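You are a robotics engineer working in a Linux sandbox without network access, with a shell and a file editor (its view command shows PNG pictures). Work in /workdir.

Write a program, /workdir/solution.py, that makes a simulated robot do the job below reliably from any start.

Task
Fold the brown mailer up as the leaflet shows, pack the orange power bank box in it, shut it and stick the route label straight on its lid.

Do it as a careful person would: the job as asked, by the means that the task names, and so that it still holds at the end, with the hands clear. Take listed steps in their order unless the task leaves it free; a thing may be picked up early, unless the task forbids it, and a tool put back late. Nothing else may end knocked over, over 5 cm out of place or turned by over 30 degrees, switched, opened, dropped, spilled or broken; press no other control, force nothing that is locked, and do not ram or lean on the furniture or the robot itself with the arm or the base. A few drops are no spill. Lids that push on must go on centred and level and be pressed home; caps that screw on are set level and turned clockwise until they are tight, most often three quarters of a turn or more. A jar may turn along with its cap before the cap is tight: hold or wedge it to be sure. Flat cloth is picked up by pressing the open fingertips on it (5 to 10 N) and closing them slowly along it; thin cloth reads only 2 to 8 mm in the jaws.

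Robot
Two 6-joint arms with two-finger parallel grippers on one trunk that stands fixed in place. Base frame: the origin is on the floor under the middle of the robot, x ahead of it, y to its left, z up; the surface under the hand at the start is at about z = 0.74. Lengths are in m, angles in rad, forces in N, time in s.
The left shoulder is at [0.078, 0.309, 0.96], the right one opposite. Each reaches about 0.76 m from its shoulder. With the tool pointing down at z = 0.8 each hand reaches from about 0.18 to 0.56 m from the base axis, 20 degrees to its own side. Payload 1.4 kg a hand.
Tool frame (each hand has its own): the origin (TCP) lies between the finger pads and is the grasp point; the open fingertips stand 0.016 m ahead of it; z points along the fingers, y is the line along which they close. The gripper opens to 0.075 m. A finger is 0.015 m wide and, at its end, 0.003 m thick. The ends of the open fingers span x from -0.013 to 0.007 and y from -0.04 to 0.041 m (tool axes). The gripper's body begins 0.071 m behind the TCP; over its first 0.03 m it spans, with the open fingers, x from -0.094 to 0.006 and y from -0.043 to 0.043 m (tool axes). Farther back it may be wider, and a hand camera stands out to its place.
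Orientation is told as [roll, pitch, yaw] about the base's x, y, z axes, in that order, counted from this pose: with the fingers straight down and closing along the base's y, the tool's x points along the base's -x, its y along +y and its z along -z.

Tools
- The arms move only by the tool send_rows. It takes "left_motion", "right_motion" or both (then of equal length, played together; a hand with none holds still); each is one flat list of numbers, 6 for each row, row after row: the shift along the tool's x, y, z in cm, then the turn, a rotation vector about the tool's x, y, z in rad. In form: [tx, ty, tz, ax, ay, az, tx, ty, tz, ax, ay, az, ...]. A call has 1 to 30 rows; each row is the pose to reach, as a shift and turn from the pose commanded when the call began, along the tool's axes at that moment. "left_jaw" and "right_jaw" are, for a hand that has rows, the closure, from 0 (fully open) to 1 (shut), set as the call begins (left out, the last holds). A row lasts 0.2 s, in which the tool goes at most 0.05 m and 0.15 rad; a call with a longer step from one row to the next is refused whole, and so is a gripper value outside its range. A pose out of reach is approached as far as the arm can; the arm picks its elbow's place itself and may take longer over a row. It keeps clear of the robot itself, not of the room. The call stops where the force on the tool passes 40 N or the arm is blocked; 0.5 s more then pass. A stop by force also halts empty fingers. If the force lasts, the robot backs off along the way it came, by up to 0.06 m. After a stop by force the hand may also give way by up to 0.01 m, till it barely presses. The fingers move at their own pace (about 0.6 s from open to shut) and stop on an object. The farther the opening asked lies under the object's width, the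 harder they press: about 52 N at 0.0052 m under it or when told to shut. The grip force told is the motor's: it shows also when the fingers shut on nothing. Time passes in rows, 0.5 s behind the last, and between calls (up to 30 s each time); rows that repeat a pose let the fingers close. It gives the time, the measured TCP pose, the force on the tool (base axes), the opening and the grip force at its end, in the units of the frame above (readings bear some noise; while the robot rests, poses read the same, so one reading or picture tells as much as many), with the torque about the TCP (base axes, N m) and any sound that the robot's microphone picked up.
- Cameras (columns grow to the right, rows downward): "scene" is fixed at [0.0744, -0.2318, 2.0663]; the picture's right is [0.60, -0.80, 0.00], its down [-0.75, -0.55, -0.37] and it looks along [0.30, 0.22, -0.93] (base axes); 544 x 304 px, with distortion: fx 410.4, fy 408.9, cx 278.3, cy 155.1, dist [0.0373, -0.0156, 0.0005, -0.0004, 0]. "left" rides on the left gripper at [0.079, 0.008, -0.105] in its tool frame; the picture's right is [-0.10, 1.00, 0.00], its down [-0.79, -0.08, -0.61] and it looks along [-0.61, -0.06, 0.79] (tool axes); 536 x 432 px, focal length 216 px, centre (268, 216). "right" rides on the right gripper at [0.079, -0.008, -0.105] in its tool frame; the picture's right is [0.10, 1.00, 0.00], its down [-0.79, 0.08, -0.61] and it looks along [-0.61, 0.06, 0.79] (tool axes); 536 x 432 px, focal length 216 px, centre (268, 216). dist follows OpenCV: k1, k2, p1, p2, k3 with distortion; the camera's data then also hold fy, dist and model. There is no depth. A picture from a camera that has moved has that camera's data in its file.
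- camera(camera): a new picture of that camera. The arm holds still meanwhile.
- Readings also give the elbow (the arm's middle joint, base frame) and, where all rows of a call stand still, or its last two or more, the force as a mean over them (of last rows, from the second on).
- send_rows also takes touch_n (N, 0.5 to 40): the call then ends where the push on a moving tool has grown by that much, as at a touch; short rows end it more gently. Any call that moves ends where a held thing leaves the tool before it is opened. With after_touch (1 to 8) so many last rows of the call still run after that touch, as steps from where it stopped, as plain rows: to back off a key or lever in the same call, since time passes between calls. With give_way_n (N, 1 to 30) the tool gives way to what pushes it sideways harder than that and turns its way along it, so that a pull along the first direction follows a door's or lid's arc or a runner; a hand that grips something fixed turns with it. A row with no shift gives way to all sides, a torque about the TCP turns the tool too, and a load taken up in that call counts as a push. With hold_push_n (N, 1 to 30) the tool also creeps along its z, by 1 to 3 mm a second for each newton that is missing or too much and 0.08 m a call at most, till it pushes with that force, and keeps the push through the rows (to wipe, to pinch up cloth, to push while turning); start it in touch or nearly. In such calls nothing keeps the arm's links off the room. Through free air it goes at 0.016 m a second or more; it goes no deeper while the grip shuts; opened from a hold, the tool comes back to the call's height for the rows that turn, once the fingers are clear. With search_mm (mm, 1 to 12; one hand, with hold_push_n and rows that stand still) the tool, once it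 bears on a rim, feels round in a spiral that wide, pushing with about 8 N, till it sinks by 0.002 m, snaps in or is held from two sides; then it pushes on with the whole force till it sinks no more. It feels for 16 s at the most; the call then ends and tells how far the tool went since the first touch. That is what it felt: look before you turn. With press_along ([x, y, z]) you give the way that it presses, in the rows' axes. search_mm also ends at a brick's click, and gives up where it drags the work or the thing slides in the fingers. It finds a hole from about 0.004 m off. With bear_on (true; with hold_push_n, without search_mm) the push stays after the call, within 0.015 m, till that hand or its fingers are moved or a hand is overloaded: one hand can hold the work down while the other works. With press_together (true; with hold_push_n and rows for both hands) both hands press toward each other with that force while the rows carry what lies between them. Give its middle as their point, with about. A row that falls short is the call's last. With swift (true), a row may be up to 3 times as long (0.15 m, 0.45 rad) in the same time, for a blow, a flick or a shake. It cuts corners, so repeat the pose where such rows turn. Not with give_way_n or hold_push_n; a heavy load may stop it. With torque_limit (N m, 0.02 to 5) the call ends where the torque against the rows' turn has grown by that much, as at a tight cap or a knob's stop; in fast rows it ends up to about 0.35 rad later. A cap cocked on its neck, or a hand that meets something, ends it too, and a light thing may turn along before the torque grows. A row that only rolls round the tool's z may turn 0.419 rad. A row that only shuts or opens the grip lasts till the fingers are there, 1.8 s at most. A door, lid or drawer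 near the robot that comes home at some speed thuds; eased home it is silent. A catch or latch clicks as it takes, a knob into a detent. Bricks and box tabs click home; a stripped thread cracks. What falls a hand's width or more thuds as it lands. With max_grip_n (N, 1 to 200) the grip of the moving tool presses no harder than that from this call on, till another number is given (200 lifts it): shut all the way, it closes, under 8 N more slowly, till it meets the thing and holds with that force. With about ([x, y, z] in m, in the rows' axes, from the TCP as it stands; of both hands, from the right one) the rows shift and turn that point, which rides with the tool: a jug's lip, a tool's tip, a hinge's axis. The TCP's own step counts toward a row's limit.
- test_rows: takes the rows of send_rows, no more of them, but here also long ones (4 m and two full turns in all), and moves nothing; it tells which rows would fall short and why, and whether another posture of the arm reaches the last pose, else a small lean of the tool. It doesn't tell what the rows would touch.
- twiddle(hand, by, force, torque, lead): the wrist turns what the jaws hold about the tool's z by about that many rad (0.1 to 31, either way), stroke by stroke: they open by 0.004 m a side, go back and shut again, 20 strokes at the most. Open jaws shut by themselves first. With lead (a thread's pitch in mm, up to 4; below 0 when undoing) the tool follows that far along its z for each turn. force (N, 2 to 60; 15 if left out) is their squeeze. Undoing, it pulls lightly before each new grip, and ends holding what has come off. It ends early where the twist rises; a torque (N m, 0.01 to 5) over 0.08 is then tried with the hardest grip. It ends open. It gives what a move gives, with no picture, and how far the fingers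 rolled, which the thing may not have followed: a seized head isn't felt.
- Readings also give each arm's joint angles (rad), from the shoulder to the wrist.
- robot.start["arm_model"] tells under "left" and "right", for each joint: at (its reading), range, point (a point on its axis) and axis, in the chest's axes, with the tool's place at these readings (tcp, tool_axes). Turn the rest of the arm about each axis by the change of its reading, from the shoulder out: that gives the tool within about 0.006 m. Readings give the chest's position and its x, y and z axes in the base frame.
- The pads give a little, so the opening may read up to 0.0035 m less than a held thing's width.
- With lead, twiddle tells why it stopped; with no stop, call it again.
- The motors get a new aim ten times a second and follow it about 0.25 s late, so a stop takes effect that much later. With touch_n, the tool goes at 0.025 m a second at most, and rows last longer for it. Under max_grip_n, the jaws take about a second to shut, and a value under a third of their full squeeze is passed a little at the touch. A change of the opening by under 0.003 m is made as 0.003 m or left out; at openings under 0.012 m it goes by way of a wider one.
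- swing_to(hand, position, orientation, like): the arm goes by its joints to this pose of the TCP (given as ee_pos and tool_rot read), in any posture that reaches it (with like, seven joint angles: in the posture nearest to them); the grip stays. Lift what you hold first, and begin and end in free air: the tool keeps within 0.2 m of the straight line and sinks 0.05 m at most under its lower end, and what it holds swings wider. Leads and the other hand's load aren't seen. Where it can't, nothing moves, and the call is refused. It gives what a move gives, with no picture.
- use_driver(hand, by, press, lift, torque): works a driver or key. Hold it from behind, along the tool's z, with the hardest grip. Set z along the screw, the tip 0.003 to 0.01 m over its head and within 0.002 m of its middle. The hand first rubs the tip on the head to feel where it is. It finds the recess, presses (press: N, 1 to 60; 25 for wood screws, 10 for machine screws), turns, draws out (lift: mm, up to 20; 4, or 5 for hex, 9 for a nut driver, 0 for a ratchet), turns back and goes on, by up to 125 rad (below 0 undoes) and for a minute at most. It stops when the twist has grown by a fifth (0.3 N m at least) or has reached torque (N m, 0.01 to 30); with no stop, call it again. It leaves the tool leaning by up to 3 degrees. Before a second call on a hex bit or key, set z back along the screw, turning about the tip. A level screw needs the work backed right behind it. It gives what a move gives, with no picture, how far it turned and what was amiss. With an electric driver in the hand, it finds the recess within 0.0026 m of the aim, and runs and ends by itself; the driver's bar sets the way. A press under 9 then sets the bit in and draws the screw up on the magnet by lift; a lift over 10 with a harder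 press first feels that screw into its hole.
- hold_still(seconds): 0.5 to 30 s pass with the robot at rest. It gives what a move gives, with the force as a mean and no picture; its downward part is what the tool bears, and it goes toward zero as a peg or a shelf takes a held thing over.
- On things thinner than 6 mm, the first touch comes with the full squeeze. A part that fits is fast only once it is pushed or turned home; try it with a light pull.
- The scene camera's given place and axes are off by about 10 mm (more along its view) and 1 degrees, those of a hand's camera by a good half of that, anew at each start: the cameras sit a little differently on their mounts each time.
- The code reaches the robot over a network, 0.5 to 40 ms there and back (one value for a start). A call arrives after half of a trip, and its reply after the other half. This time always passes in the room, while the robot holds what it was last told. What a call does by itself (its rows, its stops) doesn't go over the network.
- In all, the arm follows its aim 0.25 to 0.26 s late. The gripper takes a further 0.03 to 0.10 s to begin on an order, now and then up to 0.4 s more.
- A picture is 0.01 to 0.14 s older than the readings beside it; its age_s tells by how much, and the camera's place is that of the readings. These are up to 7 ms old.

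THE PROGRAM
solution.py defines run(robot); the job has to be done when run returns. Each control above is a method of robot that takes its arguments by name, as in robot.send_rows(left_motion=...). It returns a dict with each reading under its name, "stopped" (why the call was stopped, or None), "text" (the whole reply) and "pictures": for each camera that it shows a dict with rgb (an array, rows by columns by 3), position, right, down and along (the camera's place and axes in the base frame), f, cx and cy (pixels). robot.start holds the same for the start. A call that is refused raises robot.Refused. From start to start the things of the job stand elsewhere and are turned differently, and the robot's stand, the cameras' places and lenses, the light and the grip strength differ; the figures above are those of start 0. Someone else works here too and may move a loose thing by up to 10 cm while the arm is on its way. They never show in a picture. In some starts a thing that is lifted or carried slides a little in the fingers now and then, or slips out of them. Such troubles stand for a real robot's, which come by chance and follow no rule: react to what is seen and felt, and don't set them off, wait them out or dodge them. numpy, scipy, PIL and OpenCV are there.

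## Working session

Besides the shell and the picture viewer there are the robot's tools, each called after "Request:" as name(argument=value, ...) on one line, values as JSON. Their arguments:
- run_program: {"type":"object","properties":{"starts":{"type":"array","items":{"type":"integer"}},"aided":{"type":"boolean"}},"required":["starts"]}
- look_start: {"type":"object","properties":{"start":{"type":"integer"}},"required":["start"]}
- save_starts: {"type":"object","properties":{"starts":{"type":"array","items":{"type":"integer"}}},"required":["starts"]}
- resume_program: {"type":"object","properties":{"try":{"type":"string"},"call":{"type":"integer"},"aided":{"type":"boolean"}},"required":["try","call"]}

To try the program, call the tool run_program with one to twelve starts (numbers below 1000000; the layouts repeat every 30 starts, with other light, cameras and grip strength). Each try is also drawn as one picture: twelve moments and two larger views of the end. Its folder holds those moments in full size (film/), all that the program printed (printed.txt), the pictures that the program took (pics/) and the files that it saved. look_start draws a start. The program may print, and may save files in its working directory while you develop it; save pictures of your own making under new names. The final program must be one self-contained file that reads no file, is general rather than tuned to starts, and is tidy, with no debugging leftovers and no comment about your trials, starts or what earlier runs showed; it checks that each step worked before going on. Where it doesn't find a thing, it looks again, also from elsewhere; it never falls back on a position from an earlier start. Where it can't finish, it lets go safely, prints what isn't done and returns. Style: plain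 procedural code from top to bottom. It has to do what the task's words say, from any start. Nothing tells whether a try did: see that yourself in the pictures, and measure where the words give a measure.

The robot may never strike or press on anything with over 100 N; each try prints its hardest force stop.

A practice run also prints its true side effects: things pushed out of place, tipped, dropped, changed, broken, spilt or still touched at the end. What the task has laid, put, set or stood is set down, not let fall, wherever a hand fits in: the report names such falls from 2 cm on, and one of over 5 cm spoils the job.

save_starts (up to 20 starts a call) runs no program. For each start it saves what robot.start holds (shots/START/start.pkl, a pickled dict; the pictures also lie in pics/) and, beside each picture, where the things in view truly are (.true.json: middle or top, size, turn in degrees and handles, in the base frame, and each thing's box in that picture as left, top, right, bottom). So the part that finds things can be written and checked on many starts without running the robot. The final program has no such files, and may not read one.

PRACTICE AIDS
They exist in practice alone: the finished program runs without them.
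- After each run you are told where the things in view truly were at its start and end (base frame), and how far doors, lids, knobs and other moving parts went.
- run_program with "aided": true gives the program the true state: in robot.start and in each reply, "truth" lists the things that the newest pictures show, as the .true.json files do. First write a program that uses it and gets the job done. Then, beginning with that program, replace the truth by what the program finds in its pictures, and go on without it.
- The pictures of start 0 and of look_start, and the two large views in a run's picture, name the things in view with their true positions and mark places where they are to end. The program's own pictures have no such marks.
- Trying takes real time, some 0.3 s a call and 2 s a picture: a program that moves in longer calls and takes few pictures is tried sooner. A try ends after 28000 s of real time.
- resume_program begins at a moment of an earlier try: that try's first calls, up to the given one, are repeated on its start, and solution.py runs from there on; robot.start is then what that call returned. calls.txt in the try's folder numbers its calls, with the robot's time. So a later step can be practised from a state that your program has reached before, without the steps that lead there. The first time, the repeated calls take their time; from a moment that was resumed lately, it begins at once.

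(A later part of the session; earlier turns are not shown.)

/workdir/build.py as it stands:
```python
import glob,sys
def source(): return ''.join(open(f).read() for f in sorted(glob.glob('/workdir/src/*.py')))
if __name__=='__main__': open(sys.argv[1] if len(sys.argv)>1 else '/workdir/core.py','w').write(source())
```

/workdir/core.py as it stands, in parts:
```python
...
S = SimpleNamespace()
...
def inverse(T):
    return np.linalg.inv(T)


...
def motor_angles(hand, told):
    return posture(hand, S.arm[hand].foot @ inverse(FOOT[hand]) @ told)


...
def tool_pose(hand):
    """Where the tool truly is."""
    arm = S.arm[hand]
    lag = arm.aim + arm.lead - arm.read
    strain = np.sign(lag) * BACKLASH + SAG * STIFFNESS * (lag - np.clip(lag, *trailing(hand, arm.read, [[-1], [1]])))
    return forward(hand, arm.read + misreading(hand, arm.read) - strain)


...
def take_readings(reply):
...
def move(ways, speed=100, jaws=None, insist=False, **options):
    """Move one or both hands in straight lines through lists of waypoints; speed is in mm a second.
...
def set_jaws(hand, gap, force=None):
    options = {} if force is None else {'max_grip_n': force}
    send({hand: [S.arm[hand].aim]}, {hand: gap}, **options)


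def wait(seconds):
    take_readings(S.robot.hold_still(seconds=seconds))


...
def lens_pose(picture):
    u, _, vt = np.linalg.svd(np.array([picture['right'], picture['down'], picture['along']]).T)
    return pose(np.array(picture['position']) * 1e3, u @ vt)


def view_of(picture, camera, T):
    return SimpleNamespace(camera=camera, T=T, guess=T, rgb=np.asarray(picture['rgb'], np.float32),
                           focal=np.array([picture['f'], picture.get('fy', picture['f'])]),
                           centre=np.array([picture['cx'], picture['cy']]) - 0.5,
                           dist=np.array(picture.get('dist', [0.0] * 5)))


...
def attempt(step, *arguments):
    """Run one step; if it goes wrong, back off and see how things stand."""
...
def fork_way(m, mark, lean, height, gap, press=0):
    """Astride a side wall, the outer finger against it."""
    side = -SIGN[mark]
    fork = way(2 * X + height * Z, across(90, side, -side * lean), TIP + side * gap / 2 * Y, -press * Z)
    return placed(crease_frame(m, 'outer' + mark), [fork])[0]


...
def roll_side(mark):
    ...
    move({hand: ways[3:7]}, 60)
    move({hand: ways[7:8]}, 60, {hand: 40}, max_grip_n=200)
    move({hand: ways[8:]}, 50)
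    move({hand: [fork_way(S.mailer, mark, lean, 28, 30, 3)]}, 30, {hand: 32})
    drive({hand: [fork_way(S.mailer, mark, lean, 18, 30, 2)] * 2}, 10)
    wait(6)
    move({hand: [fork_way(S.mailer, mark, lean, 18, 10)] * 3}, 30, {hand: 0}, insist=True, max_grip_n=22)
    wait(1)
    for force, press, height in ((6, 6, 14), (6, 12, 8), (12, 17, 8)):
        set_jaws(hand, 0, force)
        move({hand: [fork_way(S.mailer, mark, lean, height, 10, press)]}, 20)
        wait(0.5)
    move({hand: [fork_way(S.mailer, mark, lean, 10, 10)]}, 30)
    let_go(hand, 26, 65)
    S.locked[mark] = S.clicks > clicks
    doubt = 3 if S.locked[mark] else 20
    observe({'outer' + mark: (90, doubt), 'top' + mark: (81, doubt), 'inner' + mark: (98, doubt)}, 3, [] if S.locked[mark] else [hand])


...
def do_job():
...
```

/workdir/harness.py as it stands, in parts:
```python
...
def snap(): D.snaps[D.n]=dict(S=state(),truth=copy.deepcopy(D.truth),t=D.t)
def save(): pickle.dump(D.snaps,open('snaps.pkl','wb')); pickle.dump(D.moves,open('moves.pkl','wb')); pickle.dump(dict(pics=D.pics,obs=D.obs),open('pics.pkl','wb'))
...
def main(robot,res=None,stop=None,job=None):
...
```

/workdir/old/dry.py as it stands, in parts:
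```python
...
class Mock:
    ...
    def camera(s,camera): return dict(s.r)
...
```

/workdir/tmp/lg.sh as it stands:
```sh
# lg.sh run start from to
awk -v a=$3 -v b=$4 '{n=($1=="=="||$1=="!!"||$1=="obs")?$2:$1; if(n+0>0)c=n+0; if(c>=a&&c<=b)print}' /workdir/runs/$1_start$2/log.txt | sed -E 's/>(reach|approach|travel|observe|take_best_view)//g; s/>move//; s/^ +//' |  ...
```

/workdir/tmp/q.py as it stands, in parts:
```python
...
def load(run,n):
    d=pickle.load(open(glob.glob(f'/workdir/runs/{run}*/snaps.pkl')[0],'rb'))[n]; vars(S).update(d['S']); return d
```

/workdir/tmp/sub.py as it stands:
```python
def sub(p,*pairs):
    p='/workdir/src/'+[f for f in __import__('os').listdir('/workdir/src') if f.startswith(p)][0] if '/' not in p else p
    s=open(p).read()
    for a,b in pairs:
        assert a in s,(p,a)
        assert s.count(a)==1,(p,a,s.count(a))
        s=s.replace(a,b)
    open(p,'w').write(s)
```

```bash
cd /workdir && cat src/n_run.py; cat runs/076_start1/pics/$(ls runs/076_start1/pics | grep 'left.json' | tail -1); echo; sed -n 1,200p src/f_calibrate.py; grep -n "camera" runs/076_start1/calls.txt | head -3
```

```text
# ---------------------------------------------------------------- the job

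def measure_up():
    for _ in range(3):
        try:
            return calibrate()
        except Failed as reason:
            print('Measuring up went wrong:', reason)
    raise Failed('the arms could not be calibrated')


def until(done, work, most, what, creases=()):
    """Work on one stage of the job, a step at a time, till it is seen to be done."""
    S.creases, S.last_step, S.failed_step = creases, None, None
    for _ in range(most):
        if done():
            return
        work()
    if not done():
        raise Failed(what)


def do_job():
    until(bank_is_clear, lambda: attempt(park_bank), 5, 'the power bank box is in the way')
    until(lambda: S.mailer.folds['back'] > 86, work_on_walls, 22, 'the front and back walls are not up', ['front', 'back', 'lid'])
    for mark in '-+':
        creases = ['front', 'back'] + [kind + mark for kind in ('front ear', 'back ear', 'outer', 'top', 'inner')]
        until(lambda: S.locked[mark], lambda: work_on_side(mark), 16, 'a side wall is not rolled in', creases)
        if S.arm['right'].busy:
            attempt(let_go, 'right', 30, 55)
    until(lambda: S.mailer.folds['lid'] > 80, work_on_lid, 16, 'the mailer is not packed and shut', ['lid', 'tuck', 'wing+', 'wing-'])
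    until(lambda: S.labelled, lambda: attempt(stick_label), 3, 'the label is not on the lid')
    until(lambda: S.rubbed, lambda: attempt(rub_label), 2, 'the label is not rubbed down')


def run(robot):
    wake_up(robot)
    S.locked, S.packed, S.labelled, S.rubbed = {'-': False, '+': False}, False, False, False
    try:
        measure_up()
        do_job()
        print('Done.')
    except Failed as reason:
        print('Not done:', reason)
    for hand in HANDS:
        back_off(hand)
        try:
            park(hand)
        except Failed as reason:
            print('While parking:', reason)
{"position": [0.2662, 0.0429, 0.9187], "right": [-0.3212, 0.9238, -0.2083], "down": [0.3134, 0.3113, 0.8972], "along": [0.8936, 0.2228, -0.3896], "f": 215.7, "cx": 268.0, "cy": 216.0, "age_s": 0.051}
# ---------------------------------------------------------------- calibrating the arms on the flat blank

FINGERTIPS = np.array([[5.5, -39.4, 16], [5.5, 39.4, 16]])     # the corners that the hand's camera sees
ZERO_SPREAD = np.array([8, 12, 12, 60, 30, 50]) * 1e-3
RIGID = np.full(6 + len(FLAT), 1e-5)


def wake_up(robot):
    S.robot, S.arm, S.things, S.clicks, S.failures = robot, {}, {}, 0, 0
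    S.scene = lens_pose(robot.start['pictures']['scene'])
    S.mailer = mailer(pose([0, 0, -1e4]), FLAT)
    for hand in HANDS:
        S.arm[hand] = SimpleNamespace(foot=FOOT[hand], zero=np.zeros(6), sag=SAG, friction=FRICTION, load=NO_LOAD,
                                      busy=False, lost=False)
    take_readings(robot.start)
    for hand in HANDS:
        arm, picture = S.arm[hand], robot.start['pictures'][hand]
        arm.mount = arm.given_mount = inverse(told_pose(hand, arm.read)) @ lens_pose(picture)
        arm.lens = view_of(picture, hand, arm.mount)
        restart_from_readings(hand)
        arm.lost = True


def view_from(hand, T):
    """The geometry of the view that a hand's camera has at a tool pose."""
    return SimpleNamespace(**{**vars(S.arm[hand].lens), 'T': T @ S.arm[hand].mount})


def viewing_postures(hand, count):
    """Postures, as unlike as may be, from which the hand's camera sees much of the blank."""
    random = np.random.default_rng(1)
    n = 3000
    tilt, bearing, roll = 45 * np.sqrt(random.random(n)), random.uniform(0, 360, n), random.uniform(0, 360, n)
    R = turn(Z, bearing) @ turn(Y, tilt) @ turn(Z, roll) @ DOWN
    middle = apply(S.mailer.box, [0, 50, 0])
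    T = pose(middle + random.uniform([-220, -250, 95], [120, 250, 190], (n, 3)), R)
    q = posture(hand, T)
    camera = T @ S.arm[hand].mount
    usable = (joint_margin(q) > 0.15) & (q[:, 2] > 0.75)
    usable &= (unit(middle - camera[:, :3, 3]) * (camera[:, :3, :3] @ unit([0, -0.3, 1]))).sum(1) > cos(27)
    q = q[usable]
    q = q[clearance(hand, q, OPEN, obstacles()) > 35]
    if len(q) < count:
        raise Failed(f'the {hand} hand cannot look at the blank')
    scaled, chosen = q * [1.5, 0.7, 0.7, 1, 1.5, 1], [q[:, 5].argmin()]
    while len(chosen) < count:
        chosen.append(np.linalg.norm(scaled[:, None] - scaled[chosen], axis=2).min(1).argmax())
    return sorted(q[chosen], key=lambda p: p[5])


def find_fingertips(hand, views):
    """The pixels of the open fingertips: the ends of what never shows card in the hand's pictures."""
    warmth = np.max([blurred(view.rgb[..., 0] - view.rgb[..., 2], 0.7) for view in views], 0)
    tips = []
    for guess in project(view_from(hand, np.eye(4)), FINGERTIPS)[0]:
        grid = guess + np.stack(np.meshgrid(np.arange(-40, 40, 0.25), np.arange(-35, 45, 0.25)), -1)
        patch = sample(warmth, grid)
        _, parts = cv2.connectedComponents((patch < 0.55 * np.percentile(patch, 70) + 5).astype(np.uint8))
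        finger = parts == np.bincount(parts[-1], weights=parts[-1] > 0).argmax()
        rows, columns = np.nonzero(finger)
        end = rows < rows.min() + 8
        if rows.min() == 0 or not 8 < end.sum() / 4 < 80:
            return None
        tips.append([grid[0, 0, 0] + columns[end].mean() / 4, grid[rows.min(), 0, 1]])
    return np.array(tips)


def solve_calibration(sightings, tips, blank):
    """Find the arms' errors, the cameras' mounts and the blank's pose that explain all the sightings; give the misfit.

    With the tool down in front of its shoulder, an arm reads its position nearly right, whatever its errors.
    """
    trusted = {hand: pose(np.array([[300, 300, 800], [450, 300, 800], [350, 300, 950]]) * [1, -SIDE[hand], 1], DOWN)
               for hand in HANDS}

    def unpack(x):
        for hand, part in zip(HANDS, x[3:].reshape(2, -1)):
            arm = S.arm[hand]
            arm.zero, arm.sag = part[:6] * ZERO_SPREAD, SAG * (1 + 0.2 * part[6:12])
            arm.mount = nudged(arm.given_mount, part[12:18] * spreads(7, 1))
            arm.foot = nudged(FOOT[hand], part[18:] * spreads([20, 10, 10], [0.2, 0.4, 0]) - [0, 0, 0, 0, 0.015, 0])
        return on_table(*(blank[:2, 3] + 25 * x[:2]), yaw_of(blank) + 1.5 * x[2])

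    def misses(x):
        box, parts = unpack(x), [x]
        for hand in HANDS:
            q = motor_angles(hand, trusted[hand])
            parts.append((forward(hand, q + misreading(hand, q)) - trusted[hand])[:, :3, 3].ravel() / 3)
            own = [s for s in sightings if s.view.camera == hand]
            if own:
                read = np.array([s.read for s in own])
                tools = forward(hand, read + misreading(hand, read) - BACKLASH * np.array([s.heading for s in own]))
                cameras = blank @ inverse(box) @ tools @ S.arm[hand].mount
                parts += [s.whiten @ difference(camera, s.view.T) for s, camera in zip(own, cameras)]
            if tips.get(hand) is not None:
                parts.append((project(view_from(hand, np.eye(4)), FINGERTIPS)[0] - tips[hand]).ravel() * 1.5)
        return np.concatenate(parts)

    result = least_squares(misses, np.zeros(51), loss='soft_l1', f_scale=2, max_nfev=20)
    S.mailer = mailer(unpack(result.x), FLAT)
    for hand in HANDS:
        S.arm[hand].q = S.arm[hand].aim + misreading(hand, S.arm[hand].aim)
    return np.sqrt(np.mean(np.minimum(result.fun ** 2, 16)))


def locate_camera(view, found, blank, spread, reaches):
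    """Correct a view's pose so that the blank, which it shows at `found`, lies at `blank`."""
    view.T = view.guess = blank @ inverse(found) @ view.T
    return fit_mailer([view], mailer(blank, FLAT), RIGID, [spread], reaches)


def sight_blank(hand, blank):
    """Where the hand's camera is, told by the blank's outline; None if that is not plain to see."""
    wait(0.5)
    arm, view = S.arm[hand], look(hand)
    found, _ = search_mailer(view, S.mailer, [(64, 8, 8, 4)])
    fit = locate_camera(view, found, blank, spreads(25, 7), (20, 14, 10, 6, 4, 3, 3))
    excess = np.sign(arm.lead) * (arm.aim + arm.lead - arm.read - trailing(hand, arm.aim, arm.lead))
    if fit.count < 70 or fit.share < 0.85 or np.abs(excess).max() > 0.04:
        return None
    covariance = fit.covariance[-6:, -6:] + np.diag(spreads(0.7, 0.15) ** 2)
    return SimpleNamespace(view=view, read=arm.read, heading=np.sign(arm.lead), excess=excess,
                           whiten=np.linalg.inv(np.linalg.cholesky(covariance)))


def calibrate():
    """Show the blank to each hand's camera from many sides, then place the scene camera by it too."""
    survey()
    blank, sightings, tips = S.mailer.box, [], {}
    for hand in HANDS:
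        for q in viewing_postures(hand, 10):
            travel(hand, q, OPEN)
            sighting = sight_blank(hand, blank)
            if sighting:
                sightings.append(sighting)
                if len(sightings) % 3 == 1:
                    solve_calibration(sightings, tips, blank)
        own = [s for s in sightings if s.view.camera == hand]
        if len(own) < 5:
            raise Failed(f'the {hand} camera did not see the blank well')
        tips[hand] = find_fingertips(hand, [s.view for s in own])
        S.arm[hand].friction = S.arm[hand].friction + 0.75 * np.median([s.excess for s in own], 0)
        park(hand)
    view = look('scene')
    found = find_blank(view)
    if found is None or np.abs(difference(found, blank) / spreads(7, 2)).max() > 1:
        raise Failed('the blank was moved')
    if solve_calibration(sightings, tips, blank) > 1.6:
        raise Failed('the sightings of the blank do not agree')
    locate_camera(view, found, S.mailer.box, spreads(10, 1), (6, 4, 3, 3, 3))
    S.scene = view.T
    survey()


5:5 5.0 s camera
6:6 5.0 s camera
7:7 5.2 s camera
```

```bash
cd /workdir && PYTHONPATH=tmp python - <<'E'
from sub import sub
sub('d_',("""    reply = S.robot.camera(camera=camera)
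    take_readings(reply)
    return view_of(reply['pictures'][camera], camera, S.scene if camera == 'scene' else tool_pose(camera) @ S.arm[camera].mount)
""","""    picture = S.robot.camera(camera=camera)['pictures'][camera]
    if camera == 'scene':
        return view_of(picture, camera, S.scene)
    arm = S.arm[camera]
    read = motor_angles(camera, lens_pose(picture) @ inverse(arm.given_mount))
    if np.abs(read - arm.read).max() < 0.08:
        arm.read = read
    return view_of(picture, camera, tool_pose(camera) @ arm.mount)
"""))
E
python build.py; grep -n "camera" harness.py dry.py | head; python - <<'E'
import pickle
d=pickle.load(open('/workdir/runs/076_start1/snaps.pkl','rb'))[314]['S']['arm']['left']; print(vars(d).keys())
E
```

```text
harness.py:50:            if name!='camera' or c: log(' ',D.n,where(),*tips,c,*notes)
harness.py:51:            if name=='camera':
harness.py:52:                c=k['camera']; p=dict(r['pictures'][c]); p['rgb']=cv2.imencode('.png',np.asarray(p['rgb']))[1]
harness.py:53:                D.pics.append(dict(n=D.n,camera=c,picture=p,T=S.scene if c=='scene' else tool_pose(c)@S.arm[c].mount,truth=copy.deepcopy(D.truth),fresh=set(D.fresh),where=where()))
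harness.py:76:        finally: log('  obs',D.n,''.join(p['camera'][0] for p in D.pics if p['n']>n),errors())
dict_keys(['foot', 'zero', 'sag', 'friction', 'load', 'busy', 'lost', 'read', 'gap', 'squeeze', 'mount', 'given_mount', 'command', 'aim', 'lead', 'q', 'push', 'extra'])
```

Request:
resume_program(try="076_start1", call=314, aided=true)

```text
start 1: the program ran to its end; ended at 593 s after 33 calls; force stops 0; side effects: post box front is still touched; picture: runs/081_start1/film.png
truly, at the start (base frame, m): brown mailer middle [0.452, 0.021, 0.741], turned 172.0 degrees; orange power bank box middle [0.334, 0.255, 0.755], turned 118.0 degrees; brown mailer inside top [0.452, 0.017, 0.743], turned 172.0 degrees; route label middle [0.536, -0.284, 0.815], turned -67.0 degrees; brown mailer tuck flap middle [0.421, -0.213, 0.741], turned to -0.0 degrees (shut 90.0, open 0.0); brown mailer right lid wing middle [0.333, -0.125, 0.741], turned to 0.0 degrees (shut 90.0, open 0.0); label feeder middle [0.579, -0.266, 0.777], turned -67.0 degrees; brown mailer lid middle [0.431, -0.138, 0.741], turned to -0.0 degrees (shut 90.0, open 0.0)
truly, at the end (base frame, m): brown mailer middle [0.407, 0.013, 0.741], turned -84.0 degrees; orange power bank box middle [0.466, 0.553, 0.755], turned 118.0 degrees; brown mailer inside top [0.411, 0.013, 0.743], turned -84.0 degrees; route label middle [0.536, -0.284, 0.815], turned -67.0 degrees; brown mailer left wall top middle [0.399, 0.098, 0.801], turned to 81.0 degrees (shut 90.0, open 0.0); brown mailer left front ear middle [0.37, 0.095, 0.77], turned to 89.4 degrees (shut 90.0, open 0.0); brown mailer right front ear middle [0.366, -0.099, 0.77], turned to -1.1 degrees (shut 90.0, open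 0.0); brown mailer front wall middle [0.356, 0.008, 0.771], turned to 89.8 degrees (shut 90.0, open 0.0); brown mailer left inner wall middle [0.399, 0.094, 0.773], turned to 98.2 degrees (shut 90.0, open 0.0); brown mailer left outer wall middle [0.398, 0.101, 0.771], turned to 89.6 degrees (shut 90.0, open 0.0); brown mailer left back ear middle [0.428, 0.101, 0.77], turned to 89.4 degrees (shut 90.0, open 0.0); brown mailer right outer wall middle [0.419, -0.104, 0.742], turned to 0.8 degrees (shut 90.0, open 0.0); brown mailer right wall top middle [0.423, -0.137, 0.742], turned to 0.0 degrees (shut 90.0, open 0.0); brown mailer back wall middle [0.459, 0.018, 0.771], turned to 88.3 degrees (shut 90.0, open 0.0); brown mailer left lid wing middle [0.467, 0.118, 0.848], turned to 0.8 degrees (shut 90.0, open 0.0); brown mailer right back ear middle [0.479, -0.086, 0.769], turned to -24.2 degrees (shut 90.0, open 0.0)
truly, parts that move: brown mailer tuck flap turns from 90 (shut) to 0 (open) degrees: -0 at the start, -0 to -0 on the way, -0 at the end; brown mailer right lid wing turns from 90 (shut) to 0 (open) degrees: 0 at the start, 0 to 0.3 on the way, 0.3 at the end; brown mailer lid turns from 90 (shut) to 0 (open) degrees: -0 at the start, -17.7 to -0 on the way, -17.7 at the end; brown mailer right front ear turns from 90 (shut) to 0 (open) degrees: -1.1 at the start, -1.1 to -1.1 on the way, -1.1 at the end; brown mailer front wall turns from 90 (shut) to 0 (open) degrees: 90.8 at the start, 61.6 to 90.8 on the way, 89.8 at the end; brown mailer left lid wing turns from 90 (shut) to 0 (open) degrees: 0.8 at the start, 0.8 to 0.8 on the way, 0.8 at the end; brown mailer left back ear turns from 90 (shut) to 0 (open) degrees: 87.5 at the start, 87.5 to 90.7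 on the way, 89.4 at the end; brown mailer right outer wall turns from 90 (shut) to 0 (open) degrees: 0.3 at the start, 0.2 to 0.8 on the way, 0.8 at the end
Done.
```

```bash
cd /workdir && bash tmp/lg.sh 081 1 320 400
```

```text
320 roll_side:1966 r(48,-53,37)e(-1,-9,-1)g3/27 fr=90 to-=3 in-=3
obs 323 slr err(-1,-1,0) 
324 roll_side:1969 l(-125,-8,86)e(-7,1,-6)g0/39 ou-=64 to-=6 in-=6
325 roll_side:1970 l(-105,-7,60)e(-6,1,-4)g40/0 ou-=87 to-=4 in-=3
326 roll_side:1971 l(-67,4,48)e(6,-5,3)g40/0 be-=91 ou-=90 to-=91 in-=25
327 roll_side:1972 l(-72,-0,30)e(1,-5,1)g32/0 in-=54
328 roll_side:1973>drive l(-73,-1,18)e(0,-5,-1)g32/1 to-=93 in-=61
329 roll_side:1973>drive l(-72,-0,20)e(1,-5,0)g32/1 
330 roll_side:1974>wait fe-=89 ou-=89
331 roll_side:1975 l(-82,-3,19)e(-1,-4,-1)g15/11 to-=72 in-=101
332 roll_side:1976>wait in-=107
333 roll_side:1978>set_jaws l(-84,-2,19)e(-1,-1,-0)g9/24 
334 roll_side:1979 l(-83,-1,19)e(0,-3,3)g9/24 
335 roll_side:1980>wait 
336 roll_side:1978>set_jaws l(-83,-1,19)e(0,-3,3)g9/25 
337 roll_side:1979 l(-81,-1,19)e(0,-5,9)g9/24 L3:11 to-=74
338 roll_side:1980>wait in-=105
339 roll_side:1978>set_jaws l(-81,-1,18)e(1,-4,9)g9/25 L3:11 to-=76
340 roll_side:1979 l(-83,-3,14)e(-2,-3,5)g9/24 L3:15 to-=79 in-=102
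341 roll_side:1980>wait  heard: click
342 roll_side:1981 l(-85,-3,17)e(-1,-0,5)g9/24 ba=88 to-=81 in-=99
343 roll_side:1982>let_go>set_jaws l(-82,1,19)e(2,-3,8)g26/0 
344 roll_side:1982>let_go l(-85,-37,64)e(1,-0,-1)g26/0 
obs 347 slr err(-1,-1,-0) 
end 347 t=593 cpu=1
```

```bash
cd /workdir && PYTHONPATH=tmp python - <<'E'
from sub import sub
sub('j_',("""    wait(1)
    for force, press, height in ((6, 6, 14), (6, 12, 8), (12, 17, 8)):
        set_jaws(hand, 0, force)
        move({hand: [fork_way(S.mailer, mark, lean, height, 10, press)]}, 20)
        wait(0.5)
    move({hand: [fork_way(S.mailer, mark, lean, 10, 10)]}, 30)
""","""    wait(1)
    for press, height in ((12, 10), (17, 8), (6, 12), (17, 5)):
        if S.clicks == clicks:
            move({hand: [fork_way(S.mailer, mark, lean, height, 10, press)]}, 20)
            wait(1)
    move({hand: [fork_way(S.mailer, mark, lean, 14, 10)]}, 30)
"""))
sub('/workdir/harness.py',("""    finally:
        save();""","""    finally:
        snap(); save();"""))
E
python build.py; cat > solution.py <<'E'
import sys; sys.path.insert(0,'/workdir')
import harness, core
def run(robot):
    harness.main(robot,res=('076_start1',314),job=lambda: (core.attempt(core.roll_side,'-'),core.do_job()))
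E
cat src/k_bank.py src/l_lid.py src/m_label.py
```

```text
# ---------------------------------------------------------------- the power bank box

def bank_way(T, side, lean, up=0):
    return placed(T, [way((up - 4) * Z, pointing(sin(lean) * X - cos(lean) * Z, side * X))])[0]


def take_bank(hand, k):
    """Grip the power bank box by its long sides, after a last look at it; give the pose that it had."""
    T = S.things['bank'][0]
    reach(hand, [bank_way(T, **k, up=65)], OPEN)
    del S.things['bank']
    seen = find_bank(look(hand), T)
    if seen is None or np.linalg.norm(difference(seen, T)[:3]) > 18:
        raise Failed('the power bank box is not where it was')
    move({hand: [bank_way(seen, **k, up=40), bank_way(seen, **k)]}, 60)
    grasp(hand, 15, 44, 54)
    S.arm[hand].load = np.c_[apply(inverse(pose_of(bank_way(seen, **k))) @ seen, np.outer([-35, 0, 35], X)), [27] * 3]
    S.bank_taken = (k, seen)
    return seen


def set_bank_down(hand, k, T):
    if not 44 < S.arm[hand].gap < 54:
        raise Failed('the power bank box has slipped out')
    move({hand: [bank_way(T, **k, up=6)]}, 60)
    move({hand: [bank_way(T, **k, up=-3)]}, 25)
    set_jaws(hand, 62, 200)
    S.arm[hand].busy, S.arm[hand].load = False, NO_LOAD
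    move({hand: [bank_way(T, **k, up=85)]}, 80)
    return find_bank(look(hand), T)


def put_bank_back(hand):
    k, T = S.bank_taken
    reach(hand, [bank_way(T, **k, up=45)], None)
    set_bank_down(hand, k, T)


def bank_is_clear():
    """Whether the power bank box lies well to the left of where the mailer will be folded, and in easy reach."""
    T = S.things['bank'][0]
    return apply(T, BANK * [(1, 1, 0), (1, -1, 0), (-1, 1, 0), (-1, -1, 0)])[:, 1].min() > 450 and 410 < T[0, 3] < 540


def room_at_bank(hand, T, side, lean):
    return ease(hand, [bank_way(T, side, lean, up) for up in (3, 65)], OPEN, at='bank')


def park_bank():
    here = S.things['bank'][0]
    others = [block for name, block in S.things.items() if name != 'bank'] + blocks_of(S.mailer)

    def place(x, y, turned):
        return pose(x * X + y * Y + (TABLE + 15) * Z, pointing(Z, here[:3, 0], turned))

    def plan(m, hand):
        def rooms(side, lean, **where):
            there = place(**where)
            ends = apply(there, np.outer([-30, 0, 30], X))
            return [room_at_bank(hand, T, side, lean) for T in (here, there)] + [
                within_table(ends).min(1) - 25, gap_to_blocks((ends, np.full(3, 40)), others), ends[..., 1].min(1) - 495]
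        return search(rooms, 16, side=[1, -1], lean=(-45, 0, 45), x=(435, 470, 515), y=(500, 550, 640), turned=(-120, 0, 120))

    hand, best = best_hand(plan, S.mailer)
    k = agreed(best)
    there = place(k.pop('x'), k.pop('y'), k.pop('turned'))
    here = take_bank(hand, k)
    move({hand: [bank_way(T, **k, up=22) for T in (here, there)]}, 120)
    seen = set_bank_down(hand, k, there)
    S.things['bank'] = (find(find_bank, 'the power bank box') if seen is None else seen, BANK)


def in_mailer(m, turned):
    return m.box @ pose(18 * Z, pointing(Z, X, turned))


def plan_packing(m, hand):
    here, walls = S.things['bank'][0], blocks_of(m, 'lid', 'wing', 'tuck', 'outer', 'top', 'inner')
    return search(lambda turned, **k: [
        room_at_bank(hand, here, **k),
        ease(hand, [bank_way(in_mailer(m, turned), **k, up=up) for up in (0, 40, 80)], 55, walls)],
        side=[1, -1], turned=[0, 180], lean=(-35, 0, 35))


def pack_bank():
    hand, plan = best_hand(plan_packing, S.mailer)
    k = agreed(plan)
    turned = k.pop('turned')
    park(OTHER[hand])
    here = take_bank(hand, k)
    move({hand: [bank_way(here, **k, up=45)]}, 80)
    ways = approach(hand, lambda m: [bank_way(in_mailer(m, turned), **k, up=78)], None)
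    move({hand: ways})
    there = in_mailer(S.mailer, turned)
    seen = set_bank_down(hand, k, there)
    if seen is None:
        raise Failed('the power bank box is not to be seen in the mailer')
    S.packed = True
    observe()


# ---------------------------------------------------------------- the wings, the tuck flap and the lid
# One hand holds the lid by its tuck flap, and so folds that, while the other pushes a wing in.

LID = 99.7
# Shutting: the angles of the lid and the tuck flap, then how far up each the fingers bear, and how hard.
SHUTTING = ((25, 76, 46, 0, 31, 1.8), (44, 87, 46, 0, 31, 2.5), (50, 98, 46, 1.5, 32, 3), (53, 108, 46, 3.2, 34, 3.7),
            (54, 117, 46, 4.5, 36, 4), (61, 117, 46, 4.8, 35, 4), (68, 112, 46, 4.5, 33, 3.5))


def aimed(m, hand, p, bearing, rise, roll, push=(0, 0, 0)):
    """A shut fingertip at p. The hand stands toward a bearing in the mailer's frame, and its wrist is rolled so far."""
    fingers = -rotated(m.box[:3, :3], cos(rise) * (cos(bearing) * X + sin(bearing) * Y) + sin(rise) * Z)
    wrist = p - fingers * (TIP[2] + LINKS[5, 2]) - S.arm[hand].foot[:3, 3]
    return way(p, pointing(fingers, np.cross(np.cross(Z, wrist), fingers), roll), push=push)


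def tuck_way(m, along, side, lean, tuck, lid, press=0, height=28):
    """Gripping the tuck flap, with it and the lid at some angles, and pressing the mailer onto the table."""
    grip = way(along * Y + LID * ray(lid) + height * ray(lid + tuck), across(lid + tuck, side, lean),
               push=-press * (cos(lid) * X + 0.6 * sin(lid) * Z))
    return placed(crease_frame(m, 'lid'), [grip])[0]


def beside_tuck(m, along, side, lean, tuck, lid):
    return shifted(tuck_way(m, along, side, lean, tuck, lid, height=58), back=8 + np.abs(lean) / 3)


def tuck_ways(m, slant, lid, tuck, **grip):
    begin = m.folds['tuck'] + 1.2 * slant, m.folds['lid'] - 0.2 * slant
    ways = [beside_tuck(m, **grip, tuck=begin[0], lid=begin[1]), tuck_way(m, **grip, tuck=begin[0], lid=begin[1])]
    for share in np.linspace(0, 1, 6):
        angles = mix(m.folds['tuck'] + slant, tuck, share), mix(m.folds['lid'], lid, share)
        press = np.minimum(min(6.5, 25 * share), 4.6 / np.maximum(0.3, sin(sum(angles))))
        ways.append(tuck_way(m, **grip, tuck=angles[0], lid=angles[1], press=press))
    return ways


def untuck_ways(m, last, lid, tuck, **grip):
    """Easing the tuck flap back before it is let go; the last time, the lid is pulled up on the way."""
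    rest = 0.735 * tuck - 18
    angles = [(85, -3, 4.5), (68, 12, 3.5), (58, 28, 2), (62, 8, 1)] if last else [(rest + 20, lid, 4), (rest, lid, 0)]
    return [tuck_way(m, **grip, tuck=a, lid=b, press=press) for a, b, press in angles] + [
        beside_tuck(m, **grip, tuck=angles[-1][0], lid=angles[-1][1])]


def plan_tuck(m, mark):
    hand, last = OTHER[WORKER[mark]], m.folds['wing' + OPPOSITE[mark]] > 70

    def rooms(slant, **k):
        ways = tuck_ways(m, slant, **k)
        return [ease(hand, ways + untuck_ways(m, last, **k), 10, blocks_of(m, 'front', 'outer')),
                ease(hand, ways[:2], 60, blocks_of(m, 'wing', 'lid')),
                ease(hand, ways[-1:], 3, blocks_of(folded(m, {'lid': -16}), 'wing', 'lid'))]
    return search(rooms, 14, along=(-35, 0, 35), side=[1, -1], lean=(-60, 0, 60), slant=(0, 5, 38), lid=(-22, -16, -10),
                  tuck=(104, 108, 112) if last else (60, 90, 105))


def wing_ways(m, mark, bearing_out, rise_out, roll_out, bearing, rise, roll):
    sign, T, begin = SIGN[mark], m.poses['lid'], min(m.folds['wing' + mark], 30)
    root = apply(T, [sign * 76.8, 162.5, 1.5])

    def toward(angle):
        return T[:3, :3] @ (sign * cos(angle) * X + sin(angle) * Z)

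    def at(p, share, push=(0, 0, 0)):
        return aimed(m, WORKER[mark], root + p, 90 - sign * (90 + mix(bearing_out, bearing, share)),
                     mix(rise_out, rise, share), mix(roll_out, roll, share), push)

    return [at(far * toward(begin) + behind * toward(begin - 90), 0) for far, behind in ((85, 22), (40, 16))] + [
        at(37 * toward(angle) + 6 * toward(angle - 90), np.clip((angle - 30) / 110, 0, 1), toward(angle + 90) * angle / 70)
        for angle in [(begin + 40) / 2, *np.linspace(40, 155, 6)]]


def plan_wing(m, mark, holding):
    """`holding` is how the other hand holds the tuck flap."""
    m = folded(m, {name: holding[name] for name in ('lid', 'tuck')})
    around = (blocks_of(m, 'lid', 'tuck', 'outer', 'top', 'front'),
              balls_at(OTHER[WORKER[mark]], tuck_ways(m, **holding)[-1], 3))
    return search(lambda **k: [ease(WORKER[mark], wing_ways(m, mark, **k), 0, *around) + 4], 14, bearing_out=(-25, -5, 8),
                  rise_out=(10, 30, 60), roll_out=(-110, 0, 110), bearing=(0, 20, 50), rise=(0, 20, 50), roll=(-110, 0, 110))


def fold_wing(mark):
    hand, holder, name = WORKER[mark], OTHER[WORKER[mark]], 'wing' + mark
    holding, last = agreed(plan_tuck(S.mailer, mark)), S.mailer.folds['wing' + OPPOSITE[mark]] > 70
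    park(hand)
    ways = approach(holder, lambda m: tuck_ways(m, **holding), 60)
    move({holder: ways[:2]}, 60)
    move({holder: ways[2:3]}, 30, {holder: 25})
    grasp(holder, 25, 1, 6)
    move({holder: ways[3:]}, 70)
    held = S.mailer = folded(S.mailer, {name: holding[name] for name in ('lid', 'tuck')})
    k = agreed(plan_wing(S.mailer, mark, holding))
    reach(hand, wing_ways(S.mailer, mark, **k), 0)
    observe({'lid': (holding['lid'], 5)}, 7)
    ways = wing_ways(S.mailer, mark, **k)
    move({hand: ways[:5]}, 70)
    drive({hand: ways[5:] + ways[-1:]}, 10)
    wait(7)
    move({hand: [ways[7], ways[6], shifted(ways[5]), shifted(ways[5], 45 * SIGN[mark] * S.mailer.box[:3, 0])]}, 70)
    ways = untuck_ways(held, last, **{name: value for name, value in holding.items() if name != 'slant'})
    move({holder: ways[:-1]}, 60)
    set_jaws(holder, 24, 200)
    S.arm[holder].busy = False
    move({holder: ways[-1:]})
    observe({name: (85, 20), 'tuck': (0.735 * holding['tuck'] - 17, 8), 'lid': (4 if last else -16, 7)}, 5, HANDS)


def lid_ways(m, bearing, rise, roll):
    """The left fingertip follows the lid down and keeps it from rising; at last it presses it home."""
    F = crease_frame(m, 'lid')
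    steps = [(m.folds['lid'], 46, 0, 18)] + [(lid, far, push, 2.5 if push else 7) for lid, _, far, push, _, _ in SHUTTING]
    return [aimed(m, 'left', apply(F, 35 * Y + far * ray(lid) + off * ray(lid - 90)), bearing, rise, roll,
                  push * F[:3, :3] @ ray(lid + 90)) for lid, far, push, off in steps + [(79, 47, 4, 2.5), (90, 48, 8, 1.5)]]


def tuck_in_ways(m, bearing, rise, roll):
    """The right fingertip pulls the lid down by its tuck flap, and bends that in till it is past the front wall."""
    F, begin = crease_frame(m, 'lid'), (m.folds['lid'], m.folds['tuck'])
    steps = [(*begin, 33, 0, 22), (*begin, 31, 0, 5)] + [(lid, tuck, far, push, 4.5) for lid, tuck, _, _, far, push in SHUTTING]
    ways = [aimed(m, 'right', apply(F, 15 * Y + LID * ray(lid) + far * ray(lid + tuck) + off * ray(lid + tuck - 90)),
                  bearing, rise, roll, push * F[:3, :3] @ ray(lid + tuck + 90)) for lid, tuck, far, push, off in steps]
    return ways + [shifted(ways[-1], 22 * Z - 30 * m.box[:3, 1])]


def plan_shutting(m):
    stages = [blocks_of(folded(m, {'lid': lid, 'tuck': tuck})) for lid, tuck in
              ((m.folds['lid'], m.folds['tuck']), SHUTTING[0][:2], SHUTTING[-2][:2], (90, 90))]

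    def left_rooms(**k):
        ways = lid_ways(m, **k)
        return [ease('left', ways)] + [ease('left', [ways[i]], 0, blocks) for i, blocks in zip((0, 1, -4, -1), stages)]

    def right_rooms(**k):
        ways, others = tuck_in_ways(m, **k), lid_ways(m, **left.options)
        return [ease('right', ways)] + [ease('right', [ways[i]], 0, blocks, balls_at('left', others[j], 0))
                                        for i, j, blocks in zip((1, 2, -3), (0, 1, -4), stages)]

    left = search(left_rooms, bearing=(110, 170, 200), rise=(25, 50, 70), roll=(-110, 0, 110))
    right = search(right_rooms, bearing=(-50, -35, -20), rise=(38, 50, 65), roll=(-110, 0, 110))
    return SimpleNamespace(room=min(left.room, right.room), options=(left.options, right.options))


def shut_lid():
    left, right = agreed(plan_shutting(S.mailer))
    reach('left', lid_ways(S.mailer, **left), 0)
    S.arm['left'].busy = True
    tucking = approach('right', lambda m: tuck_in_ways(m, **right), 0)
    following = lid_ways(S.mailer, **left)
    move({'left': following[:1], 'right': tucking[:2]}, 50)
    drive({'left': following[1:-2], 'right': tucking[2:-1]}, 10, 40)
    move({'left': following[-2:-1], 'right': tucking[-1:]}, 40)
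    move({'left': following[-1:]}, 30)
    wait(8)
    move({'left': [shifted(following[-1], 45 * Z)]})
    S.arm['left'].busy = False
    observe({'lid': (88, 8), 'tuck': (88, 3)}, 10, HANDS)


def station_for_lid():
    def plan_wings(m, mark):
        m = folded(m, {'wing+': 90, 'tuck': 48, 'lid': -16}) if mark == '-' else m
        holding = plan_tuck(m, mark)
        return min(holding, plan_wing(m, mark, holding.options), key=lambda plan: plan.room)

    ready = {'wing+': 90, 'wing-': 90, 'tuck': 62, 'lid': 5}
    planners = [lambda m: plan_shutting(folded(m, ready)), lambda m: plan_label(folded(m, {**ready, 'lid': 90, 'tuck': 90}))]
    planners += [functools.partial(plan_wings, mark=mark) for mark in SIGN if S.mailer.folds['wing' + mark] < 70]
    if not S.packed:
        planners.append(lambda m: best_hand(plan_packing, m)[1])
    return station(S.mailer, np.array([425, 130, -82]), planners)


def work_on_lid():
    if not S.packed or S.failed_step:
        goal = station_for_lid()
        if goal is not S.mailer.box:
            return attempt(carry_by_side, goal)
    if S.arm['left'].busy:
        return attempt(let_go, 'left', 30, 65)
    if not S.packed:
        return attempt(pack_bank)
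    for mark in SIGN:
        if S.mailer.folds['wing' + mark] <= 70:
            return attempt(fold_wing, mark)
    attempt(shut_lid)


# ---------------------------------------------------------------- the label
# The right hand takes the label by its free end, sloping so that the far end meets the lid first. The left rubs it down.

SLOPE = 33
ON_LID = pose([21, -1, 61.5])       # in the mailer's frame, as the leaflet shows


def label_way(frame, bearing, side, depth, up, back=0, tilt=30):
    """The fingertips `depth` along a label from its free end, and `up` over it."""
    fingers, camera_side = sin(bearing) * X + cos(bearing) * Y, side * (cos(bearing) * X - sin(bearing) * Y)
    R = turn(X, -np.squeeze(tilt)) @ pointing(fingers, camera_side)
    return placed(frame, [shifted(way((depth - LABEL[1]) * Y + up * Z, R), back=back)])[0]


def picking_ways(label, tilt, **k):
    return [label_way(label, **k, depth=depth, up=up + 12 * cos(tilt), tilt=tilt) for depth, up in ((-12, -6.4), (14, -6.4), (14, 55))]


def laying_way(frame, slope, up=0, back=0, **k):
    """Holding the label at a slope, with its far end where it belongs."""
    return label_way(frame, **k, depth=74 - 64 * cos(slope), up=64 * sin(slope) + up, back=back)


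def rubbing_ways(m, x, y, bearing, rise, roll):
    ways = [aimed(m, 'left', apply(m.box, [x, y, ON_LID[2, 3] + up]), bearing, rise, roll, -press * Z)
            for up, press in ((9, 0), (0, 0), (0, 7), (9, 0))]
    return [shifted(ways[0], 20 * Z, 35)] + ways


def plan_label(m):
    label, frame = S.things['feeder'][0] @ inverse(FEEDER_AT), m.box @ ON_LID
    holding = search(lambda tilt, **k: [ease('right', picking_ways(label, tilt, **k), 24, at='feeder'), ease('right', [
        laying_way(frame, *how, **k) for how in ((SLOPE, 30), (8, 0), (8, 4, 35))], 10)],
        tilt=(30, 30, 50), bearing=(-28, 0, 28), side=[1, -1])
    tilt = holding.options.pop('tilt')
    other = balls_at('right', laying_way(frame, 8, 4, **holding.options), 12)
    rubbing = search(lambda **k: [ease('left', rubbing_ways(m, 21, 20, **k) + rubbing_ways(m, 21, 7, **k), 0, blocks_of(m), other) + 5,
                                  ease('left', rubbing_ways(m, 37, -28, **k)) + 5],
                     bearing=(100, 160, 200), rise=(45, 70, 85), roll=(-110, 0, 110))
    return SimpleNamespace(room=min(holding.room, rubbing.room), options=(tilt, holding.options, rubbing.options))


def see_label(near, stages):
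    """Look at the label from over it with the left camera."""
    postures = looks_at('left', near[:3, 3], 170, 260, 50)
    cameras = (forward('left', postures) @ S.arm['left'].mount)[:, :3, 3]
    corners = apply(near, LABEL * [(1, 1, 0), (1, -1, 0), (-1, 1, 0), (-1, -1, 0)])
    costs = [hidden(eye, corners, balls_now('right')).sum() - 2 * unit(eye - near[:3, 3])[2] for eye in cameras]
    for i in np.argsort(costs + 0.1 * np.linalg.norm(postures - S.arm['left'].q, axis=1))[:2]:
        travel('left', postures[i], 0)
        seen = find_label(look('left'), near, stages)
        if seen is not None:
            return seen
    raise Failed('the label is not to be seen')


def stick_label():
    tilt, k, rubbing = agreed(plan_label(S.mailer))
    label = S.things['feeder'][0] @ inverse(FEEDER_AT)
    postures = looks_at('right', label[:3, 3], 150, 230, 50)
    begin = posture('right', pose_of(picking_ways(label, tilt, **k)[0]))
    travel('right', postures[np.linalg.norm(postures - begin, axis=1).argmin()], 24)
    label = find_label(look('right'), label, [(21, 3, 9, 3), (3, 0.5, 3, 0.5)])
    if label is None:
        S.things['feeder'] = (find(find_feeder, 'the label feeder') @ FEEDER_AT, FEEDER)
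        raise Failed('the label is not where it was')
    S.things['feeder'] = (label @ FEEDER_AT, FEEDER)
    ways = reach('right', picking_ways(label, tilt, **k), 24)
    settle('right')
    move({'right': ways[1:2]}, 40)
    settle('right')
    grasp('right', 15, -1, 3)
    move({'right': ways[2:]}, 40)
    sloping = pose([0, 37 - 37 * cos(SLOPE), 37 * sin(SLOPE)], turn(X, -SLOPE))
    held = inverse(pose_of(laying_way(np.eye(4), SLOPE, **k))) @ sloping
    S.arm['right'].load = np.c_[apply(held, [(-15, 18, 0), (15, 18, 0)]), [24, 24]]
    approach('right', lambda m: [laying_way(m.box @ ON_LID, SLOPE, 30, **k)], None)
    settle('right')
    held = inverse(tool_pose('right')) @ see_label(tool_pose('right') @ held, [(15, 3, 15, 3), (3, 0.5, 3, 0.5)])
    observe()
    frame = S.mailer.box @ ON_LID @ sloping @ inverse(pose_of(laying_way(np.eye(4), SLOPE, **k)) @ held)
    frame = pose([*frame[:2, 3], TABLE + ON_LID[2, 3]], turn(Z, yaw_of(frame)))
    S.arm['right'].load = NO_LOAD
    move({'right': [laying_way(frame, SLOPE, 12, **k)]}, 40)
    settle('right')
    reach('left', rubbing_ways(S.mailer, 21, 20, **rubbing), 0)
    S.labelled = True
    move({'right': [laying_way(frame, slope, **k) for slope in (SLOPE, 28, 21, 14, 8)]}, 30)
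    move({'left': rubbing_ways(S.mailer, 21, 20, **rubbing) + rubbing_ways(S.mailer, 21, 7, **rubbing)[1:4]}, 40)
    move({'right': [laying_way(frame, 8, 4, **k)]}, jaws={'right': 12}, max_grip_n=200)
    S.arm['right'].busy = False
    wait(0.5)
    move({'right': [laying_way(frame, 8, 4, 35, **k)]}, 30)
    move({'left': rubbing_ways(S.mailer, 21, 7, **rubbing)[1::-1]})


def rub_label():
    rubbing = agreed(plan_label(S.mailer))[2]
    for hand in HANDS:
        park(hand)
    observe()
    dabs = [rubbing_ways(S.mailer, 21 + x, y, **rubbing) for y in (-28, -5, 24) for x in (-16, 16)]
    reach('left', dabs[0], 0)
    move({'left': [w for ways in dabs for w in ways[1:]] + dabs[-1][:1]}, 60)
    S.rubbed = True
```

Request:
resume_program(try="076_start1", call=314, aided=true)

```text
start 1: the program ran to its end; ended at 1216 s after 445 calls; force stops 1, the hardest at 42 N; side effects: post box front is still touched; picture: runs/082_start1/film.png
truly, at the start (base frame, m): brown mailer middle [0.452, 0.021, 0.741], turned 172.0 degrees; orange power bank box middle [0.334, 0.255, 0.755], turned 118.0 degrees; brown mailer inside top [0.452, 0.017, 0.743], turned 172.0 degrees; route label middle [0.536, -0.284, 0.815], turned -67.0 degrees; brown mailer tuck flap middle [0.421, -0.213, 0.741], turned to -0.0 degrees (shut 90.0, open 0.0); brown mailer right lid wing middle [0.333, -0.125, 0.741], turned to 0.0 degrees (shut 90.0, open 0.0); label feeder middle [0.579, -0.266, 0.777], turned -67.0 degrees; brown mailer lid middle [0.431, -0.138, 0.741], turned to -0.0 degrees (shut 90.0, open 0.0)
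truly, at the end (base frame, m): brown mailer middle [0.41, 0.033, 0.741], turned -74.0 degrees; orange power bank box middle [0.466, 0.553, 0.755], turned 118.0 degrees; brown mailer inside top [0.413, 0.034, 0.743], turned -74.0 degrees; route label middle [0.536, -0.284, 0.815], turned -67.0 degrees; brown mailer right front ear middle [0.388, -0.085, 0.77], turned to -0.9 degrees (shut 90.0, open 0.0); brown mailer front wall middle [0.36, 0.019, 0.771], turned to 89.2 degrees (shut 90.0, open 0.0); brown mailer left lid wing middle [0.457, 0.148, 0.846], turned to 0.7 degrees (shut 90.0, open 0.0); brown mailer right outer wall middle [0.442, -0.081, 0.742], turned to 0.4 degrees (shut 90.0, open 0.0); brown mailer left inner wall middle [0.384, 0.124, 0.801], turned to 65.3 degrees (shut 90.0, open 0.0); brown mailer left wall top middle [0.376, 0.152, 0.791], turned to 49.8 degrees (shut 90.0, open 0.0); brown mailer back wall middle [0.462, 0.048, 0.771], turned to 84.6 degrees (shut 90.0, open 0.0); brown mailer right back ear middle [0.498, -0.053, 0.769], turned to -19.1 degrees (shut 90.0, open 0.0); brown mailer lid middle [0.483, 0.054, 0.846], turned to -17.9 degrees (shut 90.0, open 0.0); brown mailer left back ear middle [0.417, 0.124, 0.772], turned to 86.5 degrees (shut 90.0, open 0.0); brown mailer left outer wall middle [0.381, 0.135, 0.765], turned to 52.0 degrees (shut 90.0, open 0.0); brown mailer left front ear middle [0.358, 0.107, 0.77], turned to 89.2 degrees (shut 90.0, open 0.0)
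truly, parts that move: brown mailer tuck flap turns from 90 (shut) to 0 (open) degrees: -0 at the start, -1.3 to -0 on the way, -1.3 at the end; brown mailer right lid wing turns from 90 (shut) to 0 (open) degrees: 0 at the start, 0 to 0.3 on the way, 0.3 at the end; brown mailer lid turns from 90 (shut) to 0 (open) degrees: -0 at the start, -18 to -0 on the way, -17.9 at the end; brown mailer right front ear turns from 90 (shut) to 0 (open) degrees: -1.1 at the start, -1.1 to -0.9 on the way, -0.9 at the end; brown mailer front wall turns from 90 (shut) to 0 (open) degrees: 90.8 at the start, 57.8 to 92.6 on the way, 89.2 at the end; brown mailer left lid wing turns from 90 (shut) to 0 (open) degrees: 0.8 at the start, 0.7 to 0.8 on the way, 0.7 at the end; brown mailer left back ear turns from 90 (shut) to 0 (open) degrees: 87.5 at the start, 85.3 to 140 on the way, 86.5 at the end; brown mailer right outer wall turns from 90 (shut) to 0 (open) degrees: 0.3 at the start, 0.1 to 0.9 on the way, 0.4 at the end
348 carry_by_front went wrong: the arm fell short of a pose
350 While backing off: the arm fell short of a pose
351 While backing off: the arm fell short of a pose
532 roll_side went wrong: stopped in row 4 (left hand): the force on the tool passed its limit at 42 N (the readings are from after the stop); the commanded pose is now the measured one
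579 roll_side went wrong: stopped in row 2 (left hand): the arm was blocked; the commanded pose is now the measured one
618 roll_side went wrong: stopped in row 2 (left hand): the arm was blocked; the commanded pose is now the measured one
661 roll_side went wrong: stopped in row 4 (left hand): the arm was blocked; the commanded pose is now the measured one
700 roll_side went wrong: stopped in row 2 (left hand): the arm was blocked; the commanded pose is now the measured one
759 Not done: a side wall is not rolled in
```

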